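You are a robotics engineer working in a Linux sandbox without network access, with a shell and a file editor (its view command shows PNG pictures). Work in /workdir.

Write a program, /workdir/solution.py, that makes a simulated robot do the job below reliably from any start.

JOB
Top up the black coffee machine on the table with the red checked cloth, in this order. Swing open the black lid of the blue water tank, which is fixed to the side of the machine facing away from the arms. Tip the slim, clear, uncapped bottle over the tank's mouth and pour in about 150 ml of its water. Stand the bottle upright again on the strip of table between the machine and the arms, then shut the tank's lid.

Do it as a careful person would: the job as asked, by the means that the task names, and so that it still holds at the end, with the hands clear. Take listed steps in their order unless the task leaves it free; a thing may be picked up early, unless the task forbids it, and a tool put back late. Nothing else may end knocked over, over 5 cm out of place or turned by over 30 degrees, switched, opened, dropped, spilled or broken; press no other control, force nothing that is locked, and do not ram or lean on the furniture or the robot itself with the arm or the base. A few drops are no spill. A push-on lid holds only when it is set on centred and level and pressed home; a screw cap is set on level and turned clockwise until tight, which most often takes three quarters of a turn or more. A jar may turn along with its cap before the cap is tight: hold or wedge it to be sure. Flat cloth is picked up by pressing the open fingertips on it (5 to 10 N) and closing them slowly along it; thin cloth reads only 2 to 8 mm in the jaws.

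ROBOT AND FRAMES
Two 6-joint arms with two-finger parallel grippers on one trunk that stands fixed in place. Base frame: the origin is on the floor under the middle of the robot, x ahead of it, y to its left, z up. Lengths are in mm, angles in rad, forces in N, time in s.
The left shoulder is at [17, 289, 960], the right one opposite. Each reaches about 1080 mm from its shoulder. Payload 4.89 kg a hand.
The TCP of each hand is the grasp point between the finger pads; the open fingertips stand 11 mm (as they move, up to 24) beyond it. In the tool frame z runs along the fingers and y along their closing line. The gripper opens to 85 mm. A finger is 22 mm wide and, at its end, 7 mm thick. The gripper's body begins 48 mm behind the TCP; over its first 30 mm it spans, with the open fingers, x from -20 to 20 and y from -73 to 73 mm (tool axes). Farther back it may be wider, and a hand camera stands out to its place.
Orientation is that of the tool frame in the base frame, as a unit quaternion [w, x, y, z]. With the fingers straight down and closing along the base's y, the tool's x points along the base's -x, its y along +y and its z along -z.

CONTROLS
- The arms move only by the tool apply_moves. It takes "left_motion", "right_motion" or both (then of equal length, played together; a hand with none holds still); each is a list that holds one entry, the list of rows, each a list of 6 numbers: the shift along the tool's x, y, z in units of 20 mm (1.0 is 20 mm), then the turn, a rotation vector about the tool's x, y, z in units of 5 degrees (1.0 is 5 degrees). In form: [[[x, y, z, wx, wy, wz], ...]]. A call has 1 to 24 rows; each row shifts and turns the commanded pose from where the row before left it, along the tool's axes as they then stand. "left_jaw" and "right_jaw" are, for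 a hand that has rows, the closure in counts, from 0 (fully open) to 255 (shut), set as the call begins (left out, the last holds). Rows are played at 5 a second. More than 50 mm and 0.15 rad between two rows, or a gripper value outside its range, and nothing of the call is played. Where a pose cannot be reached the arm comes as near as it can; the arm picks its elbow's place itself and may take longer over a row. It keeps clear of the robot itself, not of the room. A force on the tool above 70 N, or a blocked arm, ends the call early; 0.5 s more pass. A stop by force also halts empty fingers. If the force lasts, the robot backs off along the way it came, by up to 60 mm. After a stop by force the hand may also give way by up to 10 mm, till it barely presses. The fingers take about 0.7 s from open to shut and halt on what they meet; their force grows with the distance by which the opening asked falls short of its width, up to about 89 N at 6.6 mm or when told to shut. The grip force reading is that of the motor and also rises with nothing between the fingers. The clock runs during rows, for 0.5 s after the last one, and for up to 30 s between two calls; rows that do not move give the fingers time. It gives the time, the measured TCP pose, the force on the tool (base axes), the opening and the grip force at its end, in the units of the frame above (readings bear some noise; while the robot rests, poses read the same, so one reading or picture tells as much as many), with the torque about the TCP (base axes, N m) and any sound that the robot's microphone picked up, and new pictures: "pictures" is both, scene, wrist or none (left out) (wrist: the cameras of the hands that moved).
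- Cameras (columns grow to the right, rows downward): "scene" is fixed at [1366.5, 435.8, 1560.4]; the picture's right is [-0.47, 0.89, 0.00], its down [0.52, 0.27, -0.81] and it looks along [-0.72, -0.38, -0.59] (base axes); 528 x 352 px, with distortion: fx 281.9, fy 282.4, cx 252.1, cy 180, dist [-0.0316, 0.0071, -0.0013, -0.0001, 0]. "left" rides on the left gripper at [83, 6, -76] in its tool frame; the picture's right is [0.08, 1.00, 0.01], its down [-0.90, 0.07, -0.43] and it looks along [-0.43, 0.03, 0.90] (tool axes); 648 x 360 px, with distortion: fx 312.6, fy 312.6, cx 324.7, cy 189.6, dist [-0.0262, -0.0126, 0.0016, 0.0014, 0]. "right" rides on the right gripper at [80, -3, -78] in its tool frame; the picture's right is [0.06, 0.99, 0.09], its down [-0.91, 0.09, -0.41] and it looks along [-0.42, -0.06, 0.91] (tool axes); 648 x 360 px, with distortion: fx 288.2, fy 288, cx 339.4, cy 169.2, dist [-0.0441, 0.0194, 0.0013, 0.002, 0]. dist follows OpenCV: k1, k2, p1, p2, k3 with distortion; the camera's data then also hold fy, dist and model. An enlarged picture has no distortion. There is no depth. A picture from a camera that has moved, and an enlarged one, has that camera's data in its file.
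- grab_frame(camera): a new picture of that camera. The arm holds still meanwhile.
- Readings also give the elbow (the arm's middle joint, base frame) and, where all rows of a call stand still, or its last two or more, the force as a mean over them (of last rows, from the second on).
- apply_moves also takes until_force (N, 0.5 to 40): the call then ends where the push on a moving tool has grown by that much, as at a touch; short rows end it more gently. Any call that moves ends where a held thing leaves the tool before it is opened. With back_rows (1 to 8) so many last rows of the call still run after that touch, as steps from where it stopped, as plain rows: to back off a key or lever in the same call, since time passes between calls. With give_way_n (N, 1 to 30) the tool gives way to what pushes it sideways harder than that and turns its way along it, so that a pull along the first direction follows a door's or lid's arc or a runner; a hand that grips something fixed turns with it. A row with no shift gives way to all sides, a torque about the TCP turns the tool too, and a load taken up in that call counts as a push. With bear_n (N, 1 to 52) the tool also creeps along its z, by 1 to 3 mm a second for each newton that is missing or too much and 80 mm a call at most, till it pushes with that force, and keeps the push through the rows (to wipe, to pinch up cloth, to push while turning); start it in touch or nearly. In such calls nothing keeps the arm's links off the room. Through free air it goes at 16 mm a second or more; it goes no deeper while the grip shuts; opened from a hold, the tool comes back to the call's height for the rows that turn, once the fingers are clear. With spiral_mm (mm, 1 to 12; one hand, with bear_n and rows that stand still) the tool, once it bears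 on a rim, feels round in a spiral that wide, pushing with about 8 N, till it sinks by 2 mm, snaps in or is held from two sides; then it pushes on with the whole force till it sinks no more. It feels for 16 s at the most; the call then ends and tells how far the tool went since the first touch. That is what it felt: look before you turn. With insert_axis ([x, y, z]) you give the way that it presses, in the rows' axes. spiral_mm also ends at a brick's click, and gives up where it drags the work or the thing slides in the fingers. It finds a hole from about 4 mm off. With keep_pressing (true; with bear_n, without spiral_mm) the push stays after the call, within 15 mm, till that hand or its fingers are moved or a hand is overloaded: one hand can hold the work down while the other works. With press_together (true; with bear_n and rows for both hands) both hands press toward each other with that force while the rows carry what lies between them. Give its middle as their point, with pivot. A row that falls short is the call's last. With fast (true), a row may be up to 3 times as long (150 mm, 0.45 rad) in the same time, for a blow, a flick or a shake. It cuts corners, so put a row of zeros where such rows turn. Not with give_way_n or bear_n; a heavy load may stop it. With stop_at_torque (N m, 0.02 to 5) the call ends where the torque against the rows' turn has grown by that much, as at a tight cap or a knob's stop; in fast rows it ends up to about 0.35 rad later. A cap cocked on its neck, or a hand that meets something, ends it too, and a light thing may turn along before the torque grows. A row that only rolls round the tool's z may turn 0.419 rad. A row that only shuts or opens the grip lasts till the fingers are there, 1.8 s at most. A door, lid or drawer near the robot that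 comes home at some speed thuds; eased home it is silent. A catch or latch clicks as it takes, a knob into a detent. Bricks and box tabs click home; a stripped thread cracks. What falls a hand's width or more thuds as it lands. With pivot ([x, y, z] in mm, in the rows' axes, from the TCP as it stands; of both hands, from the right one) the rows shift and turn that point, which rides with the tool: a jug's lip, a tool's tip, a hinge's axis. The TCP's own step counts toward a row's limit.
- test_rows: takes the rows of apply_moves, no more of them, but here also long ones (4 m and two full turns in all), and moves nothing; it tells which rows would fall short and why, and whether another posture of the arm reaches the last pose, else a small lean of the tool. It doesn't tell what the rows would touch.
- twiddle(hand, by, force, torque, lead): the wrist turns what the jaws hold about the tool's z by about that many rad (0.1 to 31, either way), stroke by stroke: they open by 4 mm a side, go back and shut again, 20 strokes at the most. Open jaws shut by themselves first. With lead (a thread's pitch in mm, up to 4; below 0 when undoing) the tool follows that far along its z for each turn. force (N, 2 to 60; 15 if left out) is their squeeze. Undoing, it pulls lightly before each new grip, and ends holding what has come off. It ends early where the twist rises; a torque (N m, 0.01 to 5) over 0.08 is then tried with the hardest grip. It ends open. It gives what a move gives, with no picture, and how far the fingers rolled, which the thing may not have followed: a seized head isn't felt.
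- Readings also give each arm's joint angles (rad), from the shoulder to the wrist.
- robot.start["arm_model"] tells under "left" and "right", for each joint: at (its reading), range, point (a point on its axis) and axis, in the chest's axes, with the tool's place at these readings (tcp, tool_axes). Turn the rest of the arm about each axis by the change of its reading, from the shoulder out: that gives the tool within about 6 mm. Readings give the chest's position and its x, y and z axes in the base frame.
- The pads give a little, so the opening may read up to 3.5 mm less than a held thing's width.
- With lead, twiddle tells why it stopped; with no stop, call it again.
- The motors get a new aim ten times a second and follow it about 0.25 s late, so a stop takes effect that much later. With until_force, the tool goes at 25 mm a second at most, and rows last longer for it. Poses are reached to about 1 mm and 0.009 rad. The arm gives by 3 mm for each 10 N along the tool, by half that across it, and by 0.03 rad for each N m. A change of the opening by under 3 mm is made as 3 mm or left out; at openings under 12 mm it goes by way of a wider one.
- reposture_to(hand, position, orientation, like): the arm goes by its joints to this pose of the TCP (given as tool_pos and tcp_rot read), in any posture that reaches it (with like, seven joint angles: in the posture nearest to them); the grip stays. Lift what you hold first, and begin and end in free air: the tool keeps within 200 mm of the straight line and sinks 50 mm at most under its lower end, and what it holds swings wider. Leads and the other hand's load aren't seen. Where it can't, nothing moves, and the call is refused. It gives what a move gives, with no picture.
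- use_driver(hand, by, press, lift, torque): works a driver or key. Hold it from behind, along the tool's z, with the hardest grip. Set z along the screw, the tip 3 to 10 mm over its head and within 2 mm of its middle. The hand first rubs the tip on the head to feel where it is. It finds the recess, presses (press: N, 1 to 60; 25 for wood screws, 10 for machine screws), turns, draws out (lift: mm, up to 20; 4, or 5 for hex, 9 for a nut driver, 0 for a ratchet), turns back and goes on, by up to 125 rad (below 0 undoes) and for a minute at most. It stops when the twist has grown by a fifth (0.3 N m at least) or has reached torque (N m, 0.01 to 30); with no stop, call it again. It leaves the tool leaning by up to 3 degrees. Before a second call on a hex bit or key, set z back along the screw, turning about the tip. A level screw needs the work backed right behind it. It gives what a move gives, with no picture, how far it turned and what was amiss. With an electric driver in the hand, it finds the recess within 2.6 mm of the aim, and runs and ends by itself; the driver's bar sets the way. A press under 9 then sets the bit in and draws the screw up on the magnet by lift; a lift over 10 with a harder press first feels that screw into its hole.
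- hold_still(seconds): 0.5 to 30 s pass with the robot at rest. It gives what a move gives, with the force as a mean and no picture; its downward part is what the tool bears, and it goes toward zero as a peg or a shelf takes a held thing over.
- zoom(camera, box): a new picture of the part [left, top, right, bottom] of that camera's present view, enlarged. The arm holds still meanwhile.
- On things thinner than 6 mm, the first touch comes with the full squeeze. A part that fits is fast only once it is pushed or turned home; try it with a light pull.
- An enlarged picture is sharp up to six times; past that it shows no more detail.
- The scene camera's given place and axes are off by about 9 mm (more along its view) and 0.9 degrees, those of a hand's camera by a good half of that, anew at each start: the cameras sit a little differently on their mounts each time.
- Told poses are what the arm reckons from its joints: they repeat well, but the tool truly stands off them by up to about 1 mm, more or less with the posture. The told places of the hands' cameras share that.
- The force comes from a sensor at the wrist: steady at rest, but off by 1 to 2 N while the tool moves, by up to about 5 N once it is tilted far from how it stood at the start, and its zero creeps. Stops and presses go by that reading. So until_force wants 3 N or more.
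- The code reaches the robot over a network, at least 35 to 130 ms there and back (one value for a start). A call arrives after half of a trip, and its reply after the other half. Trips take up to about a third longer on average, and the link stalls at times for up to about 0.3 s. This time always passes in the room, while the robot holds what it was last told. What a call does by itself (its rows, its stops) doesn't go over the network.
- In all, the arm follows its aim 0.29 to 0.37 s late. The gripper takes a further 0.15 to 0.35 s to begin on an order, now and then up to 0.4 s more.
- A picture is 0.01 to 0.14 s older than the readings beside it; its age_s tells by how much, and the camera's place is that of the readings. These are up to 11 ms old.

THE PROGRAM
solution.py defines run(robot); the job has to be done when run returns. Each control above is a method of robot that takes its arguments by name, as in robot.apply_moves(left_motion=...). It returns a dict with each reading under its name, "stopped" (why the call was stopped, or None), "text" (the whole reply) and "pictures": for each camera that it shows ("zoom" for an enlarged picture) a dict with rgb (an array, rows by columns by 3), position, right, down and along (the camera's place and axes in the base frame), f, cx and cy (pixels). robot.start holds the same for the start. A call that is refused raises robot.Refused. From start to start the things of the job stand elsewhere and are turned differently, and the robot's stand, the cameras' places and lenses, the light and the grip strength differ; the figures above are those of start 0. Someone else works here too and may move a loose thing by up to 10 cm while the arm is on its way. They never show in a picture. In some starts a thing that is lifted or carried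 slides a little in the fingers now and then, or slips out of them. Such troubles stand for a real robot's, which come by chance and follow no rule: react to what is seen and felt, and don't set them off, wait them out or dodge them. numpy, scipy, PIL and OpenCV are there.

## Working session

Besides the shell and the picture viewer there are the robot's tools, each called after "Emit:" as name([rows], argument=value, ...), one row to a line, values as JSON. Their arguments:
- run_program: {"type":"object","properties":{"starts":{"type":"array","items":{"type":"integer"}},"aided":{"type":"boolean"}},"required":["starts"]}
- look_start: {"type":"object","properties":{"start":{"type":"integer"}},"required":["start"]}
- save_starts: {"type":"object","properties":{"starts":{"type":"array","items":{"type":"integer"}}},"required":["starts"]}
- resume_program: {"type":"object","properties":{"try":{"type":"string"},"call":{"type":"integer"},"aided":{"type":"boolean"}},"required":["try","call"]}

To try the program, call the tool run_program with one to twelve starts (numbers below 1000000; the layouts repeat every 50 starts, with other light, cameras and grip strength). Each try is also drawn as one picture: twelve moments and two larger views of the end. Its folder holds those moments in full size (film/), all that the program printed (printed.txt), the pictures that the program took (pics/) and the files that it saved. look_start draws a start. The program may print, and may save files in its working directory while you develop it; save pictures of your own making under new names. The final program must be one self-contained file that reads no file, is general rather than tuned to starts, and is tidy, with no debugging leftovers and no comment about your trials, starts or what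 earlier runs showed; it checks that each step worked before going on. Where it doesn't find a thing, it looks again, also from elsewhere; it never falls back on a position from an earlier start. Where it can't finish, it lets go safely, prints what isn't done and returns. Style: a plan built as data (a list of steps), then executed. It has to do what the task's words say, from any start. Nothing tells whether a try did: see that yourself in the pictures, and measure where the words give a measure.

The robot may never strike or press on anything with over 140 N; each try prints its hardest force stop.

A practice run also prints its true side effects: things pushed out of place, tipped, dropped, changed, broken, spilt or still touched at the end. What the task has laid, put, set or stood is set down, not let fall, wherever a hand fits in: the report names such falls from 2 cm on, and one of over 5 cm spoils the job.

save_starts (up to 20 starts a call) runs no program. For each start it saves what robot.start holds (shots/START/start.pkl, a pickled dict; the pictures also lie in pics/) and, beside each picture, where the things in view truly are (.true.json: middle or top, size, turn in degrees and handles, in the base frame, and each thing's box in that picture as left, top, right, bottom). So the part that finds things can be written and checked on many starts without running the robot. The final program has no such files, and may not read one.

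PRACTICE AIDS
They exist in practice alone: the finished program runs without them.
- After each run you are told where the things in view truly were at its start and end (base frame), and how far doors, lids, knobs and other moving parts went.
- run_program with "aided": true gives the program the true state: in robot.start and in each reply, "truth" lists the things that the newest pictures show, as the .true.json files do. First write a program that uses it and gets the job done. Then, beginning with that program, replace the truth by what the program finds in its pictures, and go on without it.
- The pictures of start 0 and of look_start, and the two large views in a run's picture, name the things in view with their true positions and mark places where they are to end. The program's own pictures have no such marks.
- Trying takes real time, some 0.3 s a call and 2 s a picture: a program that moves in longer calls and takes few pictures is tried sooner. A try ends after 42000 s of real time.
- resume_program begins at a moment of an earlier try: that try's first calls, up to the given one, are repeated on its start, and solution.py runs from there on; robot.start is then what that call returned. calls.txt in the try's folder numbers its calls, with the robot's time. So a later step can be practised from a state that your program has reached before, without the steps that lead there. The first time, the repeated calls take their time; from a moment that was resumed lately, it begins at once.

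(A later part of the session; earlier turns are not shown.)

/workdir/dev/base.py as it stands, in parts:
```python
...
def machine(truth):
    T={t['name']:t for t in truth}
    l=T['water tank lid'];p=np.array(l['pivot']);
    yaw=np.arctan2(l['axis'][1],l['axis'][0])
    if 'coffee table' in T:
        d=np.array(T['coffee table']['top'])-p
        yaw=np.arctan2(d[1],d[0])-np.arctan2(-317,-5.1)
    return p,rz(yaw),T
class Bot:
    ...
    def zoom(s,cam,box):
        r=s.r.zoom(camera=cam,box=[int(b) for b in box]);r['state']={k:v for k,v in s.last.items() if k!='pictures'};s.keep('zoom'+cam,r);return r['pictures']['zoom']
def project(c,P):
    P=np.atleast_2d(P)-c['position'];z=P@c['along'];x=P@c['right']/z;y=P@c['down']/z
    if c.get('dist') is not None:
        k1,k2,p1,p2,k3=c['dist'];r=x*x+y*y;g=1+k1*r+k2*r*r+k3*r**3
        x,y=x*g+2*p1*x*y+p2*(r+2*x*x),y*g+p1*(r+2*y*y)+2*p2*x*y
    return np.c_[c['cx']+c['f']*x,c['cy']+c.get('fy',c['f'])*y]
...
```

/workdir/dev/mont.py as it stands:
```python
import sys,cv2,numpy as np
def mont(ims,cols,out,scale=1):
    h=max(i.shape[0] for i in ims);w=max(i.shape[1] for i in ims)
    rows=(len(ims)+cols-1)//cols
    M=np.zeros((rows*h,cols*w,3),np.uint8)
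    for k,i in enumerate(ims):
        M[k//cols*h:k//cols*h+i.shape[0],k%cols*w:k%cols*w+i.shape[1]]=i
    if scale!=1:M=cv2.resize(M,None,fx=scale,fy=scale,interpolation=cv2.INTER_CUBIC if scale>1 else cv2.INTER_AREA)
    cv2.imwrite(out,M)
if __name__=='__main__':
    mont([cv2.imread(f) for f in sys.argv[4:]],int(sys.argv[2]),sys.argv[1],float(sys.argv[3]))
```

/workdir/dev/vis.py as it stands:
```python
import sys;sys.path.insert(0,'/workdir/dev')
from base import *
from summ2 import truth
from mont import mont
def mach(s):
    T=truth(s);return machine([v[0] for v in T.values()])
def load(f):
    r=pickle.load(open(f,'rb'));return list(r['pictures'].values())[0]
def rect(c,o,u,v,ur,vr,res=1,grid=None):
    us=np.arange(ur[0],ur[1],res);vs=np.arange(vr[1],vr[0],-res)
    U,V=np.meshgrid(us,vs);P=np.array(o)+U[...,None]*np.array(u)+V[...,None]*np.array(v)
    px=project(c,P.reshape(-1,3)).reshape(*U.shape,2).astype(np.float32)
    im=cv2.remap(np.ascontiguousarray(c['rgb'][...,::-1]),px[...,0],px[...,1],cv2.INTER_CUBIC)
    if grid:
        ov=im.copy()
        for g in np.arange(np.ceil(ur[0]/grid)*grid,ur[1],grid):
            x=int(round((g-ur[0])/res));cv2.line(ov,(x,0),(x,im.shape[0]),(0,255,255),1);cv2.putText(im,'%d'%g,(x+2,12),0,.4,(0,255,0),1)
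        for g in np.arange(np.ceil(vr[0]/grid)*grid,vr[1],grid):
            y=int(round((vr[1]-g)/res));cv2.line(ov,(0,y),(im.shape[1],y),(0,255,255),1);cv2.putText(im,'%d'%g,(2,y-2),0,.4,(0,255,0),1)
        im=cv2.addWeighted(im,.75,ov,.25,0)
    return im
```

View /workdir/pics/a3.png

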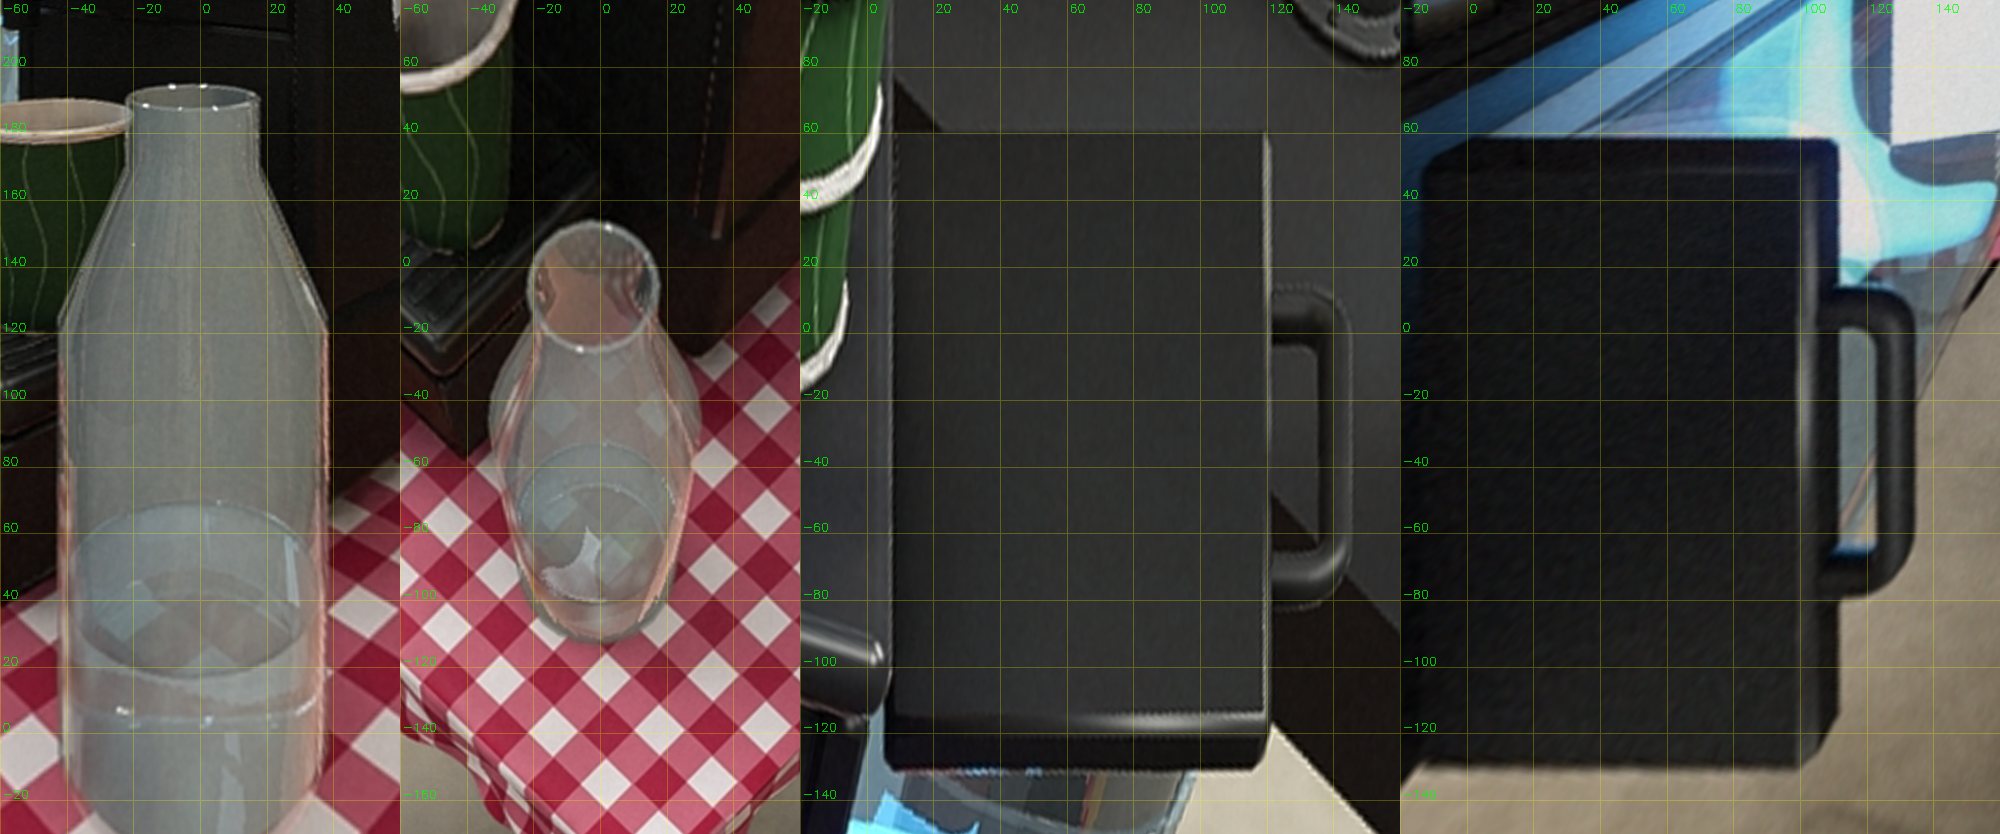

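View /workdir/pics/a4.png

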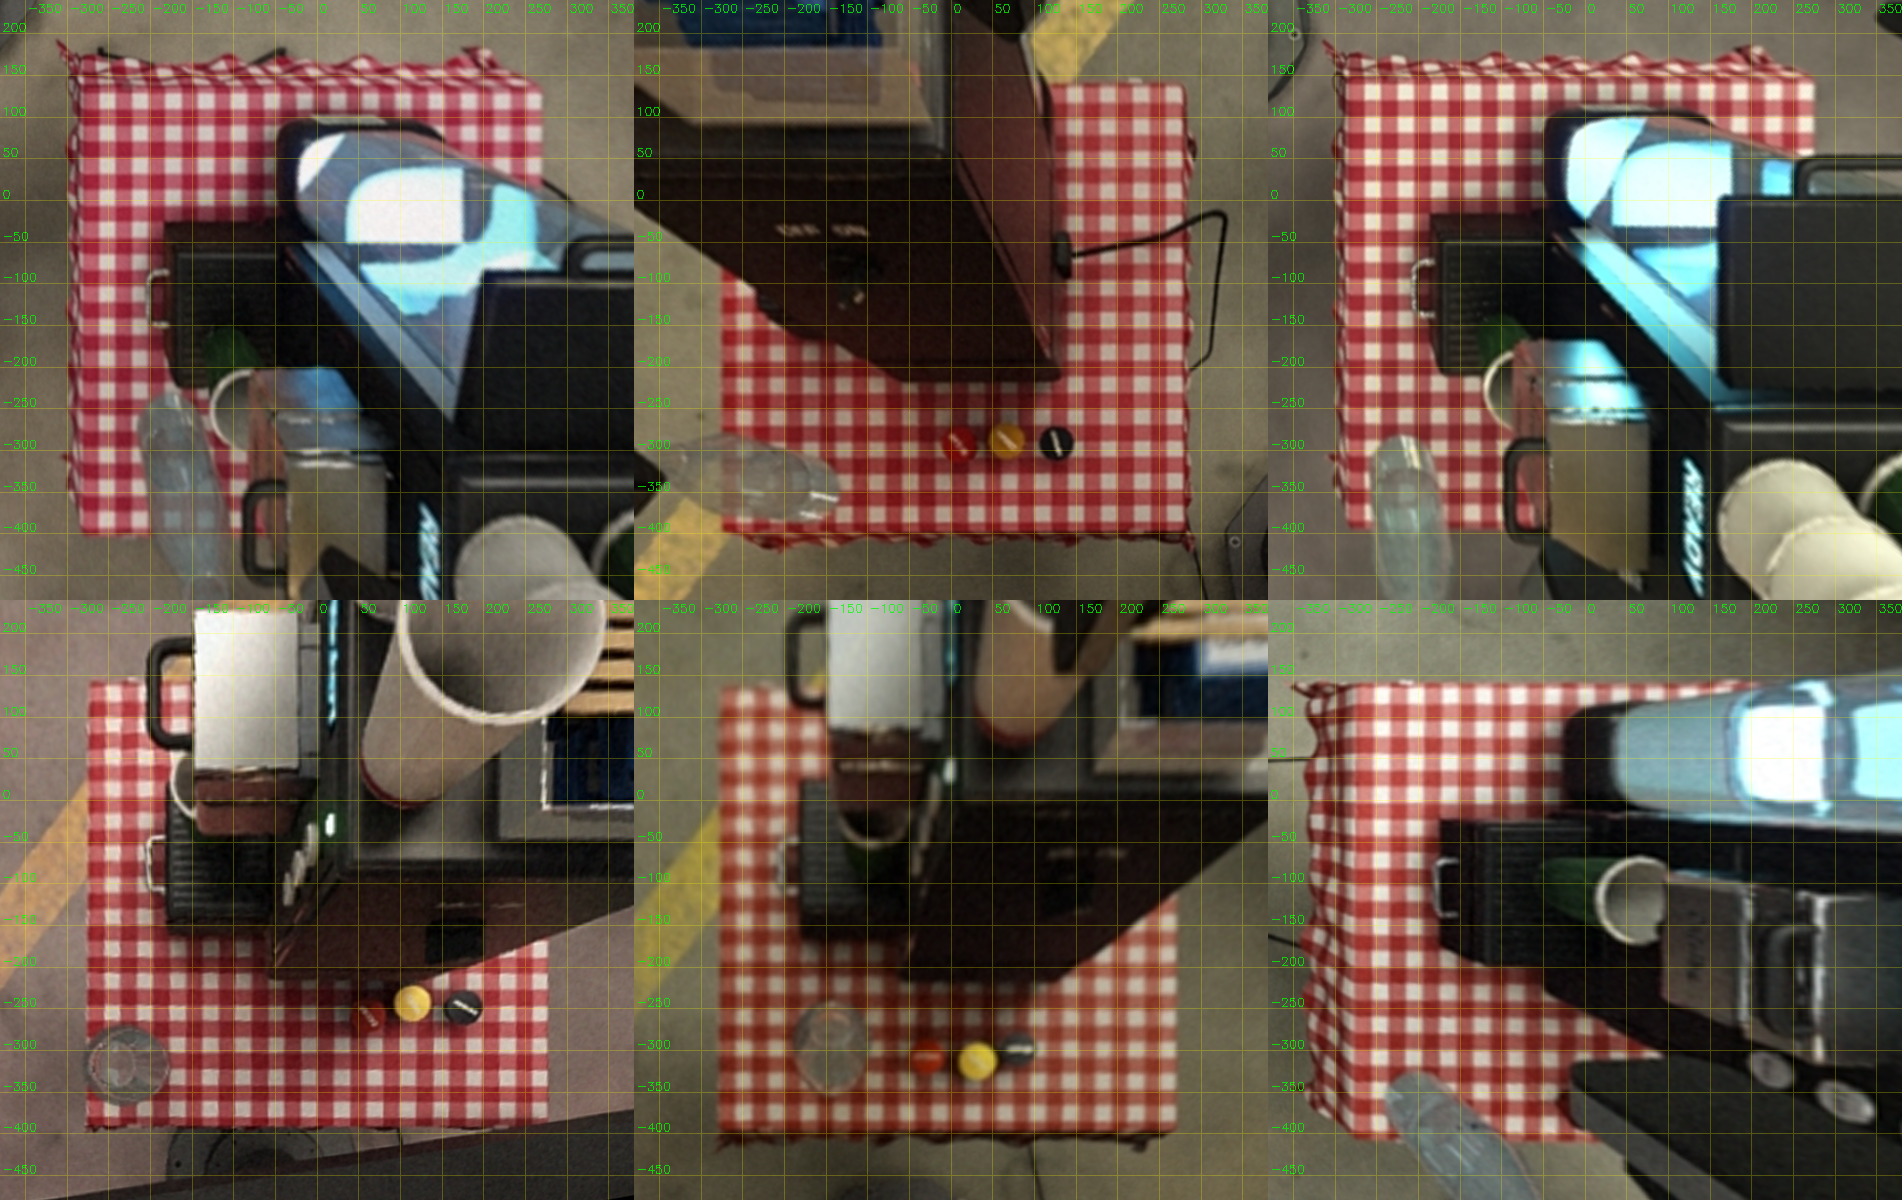

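```bash
cd /workdir && cat > dev/e2.py <<'E'
def run(robot):
    b=Bot(robot);P,M,T=machine(robot.start['truth'])
    def zo(cam,c,pt,half):
        u=project(c,pt)[0];h,w=c['rgb'].shape[:2]
        return b.zoom(cam,[max(0,u[0]-half),max(0,u[1]-half),min(w,u[0]+half),min(h,u[1]+half)])
    sc=robot.start['pictures']['scene']
    zo('scene',sc,b.cmd['left'][0]+[0,0,80],60)
    zo('scene',sc,b.cmd['right'][0]+[0,0,80],45)
    L=[]
    for k in range(60):
        r=robot.hold_still(seconds=2);L.append([r['t']]+r['left_mean force']+r['right_mean force']+r['left_moment'])
    np.save('f.npy',L);print(np.array(L)[::3])
    print(robot.test_rows(left_motion=[[[0,0,0,0,0,1]]]))
E
cat dev/base.py dev/e2.py > solution.py
```

```text
(no output)
```

Emit:
run_program(starts=[8], aided=true)

```text
start 8: the program ran to its end; ended at 157 s after 63 calls; force stops 0; side effects: none; picture: runs/005_start8/film.png
truly, at the start (base frame, mm): water tank lid middle [691.0, -69.0, 1064.0], turned to 8.8 degrees (shut 0.0, open 80.0); soda bottle middle [386.0, 179.0, 812.0], turned 13.0 degrees; coffee machine water tank middle [686.0, -68.0, 918.0], turned 174.0 degrees; coffee table top [322.0, 10.0, 715.0], turned 84.0 degrees; wooden stirrer middle [449.0, -74.0, 1148.0], turned -96.0 degrees; wooden stirrer middle [460.0, -76.0, 1148.0], turned -96.0 degrees; sugar sachet middle [485.0, -87.0, 1143.0], turned -100.0 degrees; wooden stirrer middle [472.0, -77.0, 1148.0], turned -97.0 degrees; paper cup middle [475.0, 28.0, 1126.0], turned 47.0 degrees; wooden stirrer middle [484.0, -79.0, 1148.0], turned -96.0 degrees; sugar sachet middle [446.0, -78.0, 1131.0], turned -95.0 degrees; sugar sachet middle [447.0, -67.0, 1143.0], turned -93.0 degrees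; sugar sachet middle [447.0, -70.0, 1137.0], turned -97.0 degrees; sugar sachet middle [446.0, -75.0, 1125.0], turned -93.0 degrees; sugar sachet middle [486.0, -82.0, 1131.0], turned -93.0 degrees; sugar sachet middle [487.0, -72.0, 1137.0], turned -100.0 degrees
truly, at the end (base frame, mm): water tank lid middle [691.0, -69.0, 1064.0], turned to 8.8 degrees (shut 0.0, open 80.0); soda bottle middle [386.0, 179.0, 812.0], turned 13.0 degrees; coffee machine water tank middle [686.0, -68.0, 918.0], turned 174.0 degrees; coffee table top [322.0, 10.0, 715.0], turned 84.0 degrees; wooden stirrer middle [449.0, -74.0, 1148.0], turned -96.0 degrees; wooden stirrer middle [460.0, -76.0, 1148.0], turned -96.0 degrees; sugar sachet middle [485.0, -87.0, 1143.0], turned -100.0 degrees; wooden stirrer middle [472.0, -77.0, 1148.0], turned -97.0 degrees; paper cup middle [475.0, 28.0, 1126.0], turned 47.0 degrees; wooden stirrer middle [484.0, -79.0, 1148.0], turned -96.0 degrees; sugar sachet middle [446.0, -78.0, 1131.0], turned -95.0 degrees; sugar sachet middle [447.0, -67.0, 1143.0], turned -93.0 degrees; sugar sachet middle [447.0, -70.0, 1137.0], turned -97.0 degrees; sugar sachet middle [446.0, -75.0, 1125.0], turned -93.0 degrees; sugar sachet middle [486.0, -82.0, 1131.0], turned -93.0 degrees; sugar sachet middle [487.0, -72.0, 1137.0], turned -100.0 degrees
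truly, parts that move: water tank lid turns from 0 (shut) to 80 (open) degrees: 8.8 at the start, 8.8 to 8.8 on the way, 8.8 at the end
 0.05  -0.03   0.21  -0.15   0.02  -0.01   0.01]]
{'stopped': None, 'text': 'every row is in reach', 'every row is in reach': '', 'truth': [{'name': 'water tank lid', 'centre': [691.0, -69.0, 1064.0], 'handles': [[765.0, -75.0, 1076.0]], 'moves': 'turns', 'axis': [-0.11, -0.99, 0.0], 'pivot': [637.0, -30.0, 1062.0], 'now': 8.8, 'shut_open': [0.0, 80.0]}, {'name': 'soda bottle', 'centre': [386.0, 179.0, 812.0], 'size': [80.0, 76.0, 195.0], 'yaw': 13.0, 'tilt': 0, 'foot_top_z': [715.0, 910.0]}, {'name': 'coffee machine water tank', 'centre': [686.0, -68.0, 918.0], 'size': [116.0, 174.0, 255.0], 'yaw': 174.0, 'tilt': 0, 'foot_top_z': [790.0, 1045.0]}, {'name': 'coffee table', 'top': [322.0, 10.0, 715.0], 'size': [480.0, 120.0], 'yaw': 84.0}, {'name': 'wooden stirrer', 'centre': [449.0, -74.0, 1148.0], 'size': [140.0, 8.0, 2.0], 'yaw': -96.0, 'tilt': 0, 'foot_top_z': [1146.0, 1149.0]}, {'name': 'wooden stirrer', 'centre': [460.0, -76.0, 1148.0], 'size': [140.0, 8.0, 2.0], 'yaw': -96.0, 'tilt': 0, 'foot_top_z': [1146.0, 1149.0]}, {'name': 'sugar sachet', 'centre': [485.0, -87.0, 1143.0], 'size': [62.0, 36.0, 6.0], 'yaw': -100.0, 'tilt': 0, 'foot_top_z': [1140.0, 1146.0]}, {'name': 'wooden stirrer', 'centre': [472.0, -77.0, 1148.0], 'size': [140.0, 8.0, 2.0], 'yaw': -97.0, 'tilt': 0, 'foot_top_z': [1146.0, 1149.0]}, {'name': 'paper cup', 'centre': [475.0, 28.0, 1126.0], 'size': [71.0, 68.0, 85.0], 'yaw': 47.0, 'tilt': 0, 'foot_top_z': [1083.0, 1168.0]}, {'name': 'wooden stirrer', 'centre': [484.0, -79.0, 1148.0], 'size': [140.0, 8.0, 2.0], 'yaw': -96.0, 'tilt': 0, 'foot_top_z': [1146.0, 1149.0]}, {'name': 'sugar sachet', 'centre': [446.0, -78.0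, 1131.0], 'size': [62.0, 36.0, 6.0], 'yaw': -95.0, 'tilt': 0, 'foot_top_z': [1128.0, 1134.0]}, {'name': 'sugar sachet', 'centre': [447.0, -67.0, 1143.0], 'size': [62.0, 36.0, 6.0], 'yaw': -93.0, 'tilt': 0, 'foot_top_z': [1140.0, 1146.0]}, {'name': 'sugar sachet', 'centre': [447.0, -70.0, 1137.0], 'size': [62.0, 36.0, 6.0], 'yaw': -97.0, 'tilt': 0, 'foot_top_z': [1134.0, 1140.0]}, {'name': 'sugar sachet', 'centre': [446.0, -75.0, 1125.0], 'size': [62.0, 36.0, 6.0], 'yaw': -93.0, 'tilt': 0, 'foot_top_z': [1122.0, 1128.0]}, {'name': 'sugar sachet', 'centre': [486.0, -82.0, 1131.0], 'size': [62.0, 36.0, 6.0], 'yaw': -93.0, 'tilt': 0, 'foot_top_z': [1128.0, 1134.0]}, {'name': 'sugar sachet', 'centre': [487.0, -72.0, 1137.0], 'size': [62.0, 36.0, 6.0], 'yaw': -100.0, 'tilt': 0, 'foot_top_z': [1134.0, 1140.0]}], 'pictures': {}}
```

Emit:
save_starts(starts=[50,51,52,53,54,55,56,57,58,59,1010,1011,1012,1013,1014,50019,50020,50025,50028,900029])

```text
shots/50: start.pkl, pics/000_scene.true.json, pics/000_right.true.json, pics/000_left.true.json
shots/51: start.pkl, pics/000_scene.true.json, pics/000_right.true.json, pics/000_left.true.json
shots/52: start.pkl, pics/000_scene.true.json, pics/000_right.true.json, pics/000_left.true.json
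shots/53: start.pkl, pics/000_scene.true.json, pics/000_right.true.json, pics/000_left.true.json
shots/54: start.pkl, pics/000_scene.true.json, pics/000_right.true.json, pics/000_left.true.json
shots/55: start.pkl, pics/000_scene.true.json, pics/000_right.true.json, pics/000_left.true.json
shots/56: start.pkl, pics/000_scene.true.json, pics/000_right.true.json, pics/000_left.true.json
shots/57: start.pkl, pics/000_scene.true.json, pics/000_right.true.json, pics/000_left.true.json
shots/58: start.pkl, pics/000_scene.true.json, pics/000_right.true.json, pics/000_left.true.json
shots/59: start.pkl, pics/000_scene.true.json, pics/000_right.true.json, pics/000_left.true.json
shots/1010: start.pkl, pics/000_scene.true.json, pics/000_right.true.json, pics/000_left.true.json
shots/1011: start.pkl, pics/000_scene.true.json, pics/000_right.true.json, pics/000_left.true.json
shots/1012: start.pkl, pics/000_scene.true.json, pics/000_right.true.json, pics/000_left.true.json
shots/1013: start.pkl, pics/000_scene.true.json, pics/000_right.true.json, pics/000_left.true.json
shots/1014: start.pkl, pics/000_scene.true.json, pics/000_right.true.json, pics/000_left.true.json
shots/50019: start.pkl, pics/000_scene.true.json, pics/000_right.true.json, pics/000_left.true.json
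shots/50020: start.pkl, pics/000_scene.true.json, pics/000_right.true.json, pics/000_left.true.json
shots/50025: start.pkl, pics/000_scene.true.json, pics/000_right.true.json, pics/000_left.true.json
shots/50028: start.pkl, pics/000_scene.true.json, pics/000_right.true.json, pics/000_left.true.json
shots/900029: start.pkl, pics/000_scene.true.json, pics/000_right.true.json, pics/000_left.true.json
```

```bash
cd /workdir && head -21 runs/005_start8/printed.txt | cut -c1-150; python3 - <<'E'
import sys;sys.path.insert(0,'/workdir/dev')
from vis import *
F=np.load('runs/005_start8/f.npy')
for lag in (1,2,4,8,16,32): print(lag*2.6,np.sqrt(((F[lag:,1:7]-F[:-lag,1:7])**2).mean(0)))
for s in [0,50,1,51,2,52,53,54,1010,1011,50019,900029]:
    P,M,T=mach(s);print(s,P,T['water tank lid']['now'],T['soda bottle']['centre'],T['soda bottle']['size'],T['coffee machine water tank']['size'])
P,M,T=mach(8);d=pickle.load(open('shots/8/start.pkl','rb'))
c=load('runs/005_start8/000_zoomscene.pkl')
a=rect(c,d['left_tool_pos'],[1,0,0],[0,0,1],(-140,140),(-40,300),.5,20)
a=np.clip(255*(a/255.)**.6,0,255).astype(np.uint8)
d=pickle.load(open('shots/3/start.pkl','rb'))
b=rect(d['pictures']['scene'],[0,0,798],[0,1,0],[-1,0,0],(-650,650),(-350,330),1,50)
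cv2.imwrite('pics/a5.png',np.hstack([a,b]))
E
python3 -c "import matplotlib; print(matplotlib.__version__)"; python3 -c "import torch"; python3 -c "import sklearn"; which gcc
```

```text
[[  2.8    0.01   0.     0.     0.03   0.09  -0.13  -0.02   0.02   0.  ]
 [ 10.8   -0.01   0.01  -0.01  -0.03   0.13  -0.19  -0.01   0.02  -0.01]
 [ 18.6    0.     0.01   0.01   0.     0.07  -0.11   0.01   0.    -0.01]
 [ 26.4    0.     0.    -0.01  -0.08   0.02  -0.13   0.    -0.01   0.  ]
 [ 34.3    0.02   0.03   0.02  -0.13  -0.02  -0.19   0.    -0.02   0.  ]
 [ 42.1    0.     0.     0.01  -0.33   0.08  -0.17   0.04   0.     0.01]
 [ 50.    -0.01  -0.02   0.03  -0.36   0.14  -0.11   0.04  -0.04  -0.01]
 [ 57.9    0.    -0.02   0.06  -0.31   0.16  -0.1    0.01   0.     0.  ]
 [ 65.7   -0.01  -0.05   0.05  -0.4    0.11  -0.21   0.03  -0.02   0.  ]
 [ 73.5   -0.03  -0.04   0.05  -0.38   0.1   -0.19  -0.01   0.01   0.01]
 [ 81.3    0.01  -0.05   0.07  -0.32   0.13  -0.13   0.01  -0.01   0.  ]
 [ 89.2    0.02  -0.08   0.08  -0.31   0.15  -0.15   0.04  -0.01   0.  ]
 [ 97.     0.    -0.09   0.09  -0.34   0.17  -0.23   0.03  -0.01   0.  ]
 [104.8   -0.01  -0.09   0.04  -0.4    0.07  -0.23   0.05  -0.04   0.  ]
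 [112.6    0.01  -0.09   0.04  -0.29   0.07  -0.13   0.01  -0.01   0.  ]
 [120.5   -0.04  -0.1    0.07  -0.23   0.06  -0.14   0.01  -0.01   0.  ]
 [128.3   -0.04  -0.13   0.06  -0.15   0.12  -0.17   0.01  -0.01   0.01]
 [136.1   -0.03  -0.12   0.07  -0.2    0.11  -0.22   0.02  -0.03   0.01]
 [144.     0.01  -0.13   0.06  -0.14   0.24  -0.17   0.04   0.01   0.  ]
 [151.8    0.    -0.13   0.05  -0.03   0.21  -0.15   0.02  -0.01   0.01]]
{'stopped': None, 'text': 'every row is in reach', 'every row is in reach': '', 'truth': [{'name': 'water tank lid', 'centre': [691.0, -69.0, 1064.0],
2.6 [0. 0. 0. 0. 0. 0.]
5.2 [0. 0. 0. 0. 0. 0.]
10.4 [0. 0. 0. 0. 0. 0.]
20.8 [0. 0. 0. 0. 0. 0.]
41.6 [0. 0. 0. 0. 0. 0.]
83.2 [0. 0. 0. 0. 0. 0.]
0 [ 657.  123. 1070.] 13.5 [654.0, -189.0, 820.0] [80.0, 76.0, 195.0] [116.0, 174.0, 255.0]
50 [ 657.  123. 1070.] 13.5 [654.0, -189.0, 820.0] [80.0, 76.0, 195.0] [116.0, 174.0, 255.0]
1 [ 773.   76. 1075.] 14.6 [690.0, 454.0, 825.0] [80.0, 76.0, 195.0] [116.0, 174.0, 255.0]
51 [ 773.   76. 1075.] 14.6 [690.0, 454.0, 825.0] [80.0, 76.0, 195.0] [116.0, 174.0, 255.0]
2 [ 624.  159. 1058.] -0.0 [605.0, -223.0, 808.0] [80.0, 76.0, 195.0] [116.0, 174.0, 255.0]
52 [ 624.  160. 1058.] -0.0 [605.0, -223.0, 808.0] [80.0, 76.0, 195.0] [116.0, 174.0, 255.0]
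53 [ 633.  153. 1076.] -0.0 [662.0, -176.0, 826.0] [80.0, 76.0, 195.0] [116.0, 174.0, 255.0]
54 [ 650. -129. 1059.] -0.0 [411.0, 63.0, 809.0] [80.0, 76.0, 195.0] [116.0, 174.0, 255.0]
1010 [ 650.   75. 1070.] 10.1 [381.0, 207.0, 820.0] [80.0, 76.0, 195.0] [116.0, 174.0, 255.0]
1011 [ 713.  -39. 1067.] 8.3 [440.0, 131.0, 817.0] [80.0, 76.0, 195.0] [116.0, 174.0, 255.0]
50019 [ 775.   72. 1058.] 14.5 [405.0, 31.0, 808.0] [80.0, 76.0, 195.0] [116.0, 174.0, 255.0]
900029 [ 703.   -9. 1059.] 6.5 [458.0, 126.0, 809.0] [80.0, 76.0, 195.0] [116.0, 174.0, 255.0]Traceback (most recent call last):
  File "<string>", line 1, in <module>
    import matplotlib; print(matplotlib.__version__)
    ^^^^^^^^^^^^^^^^^
ModuleNotFoundError: No module named 'matplotlib'
Traceback (most recent call last):
  File "<string>", line 1, in <module>
    import torch
ModuleNotFoundError: No module named 'torch'
Traceback (most recent call last):
  File "<string>", line 1, in <module>
    import sklearn
ModuleNotFoundError: No module named 'sklearn'
which: no gcc in (/usr/local/sbin:/usr/local/bin:/usr/sbin:/usr/bin:/sbin:/bin)
```

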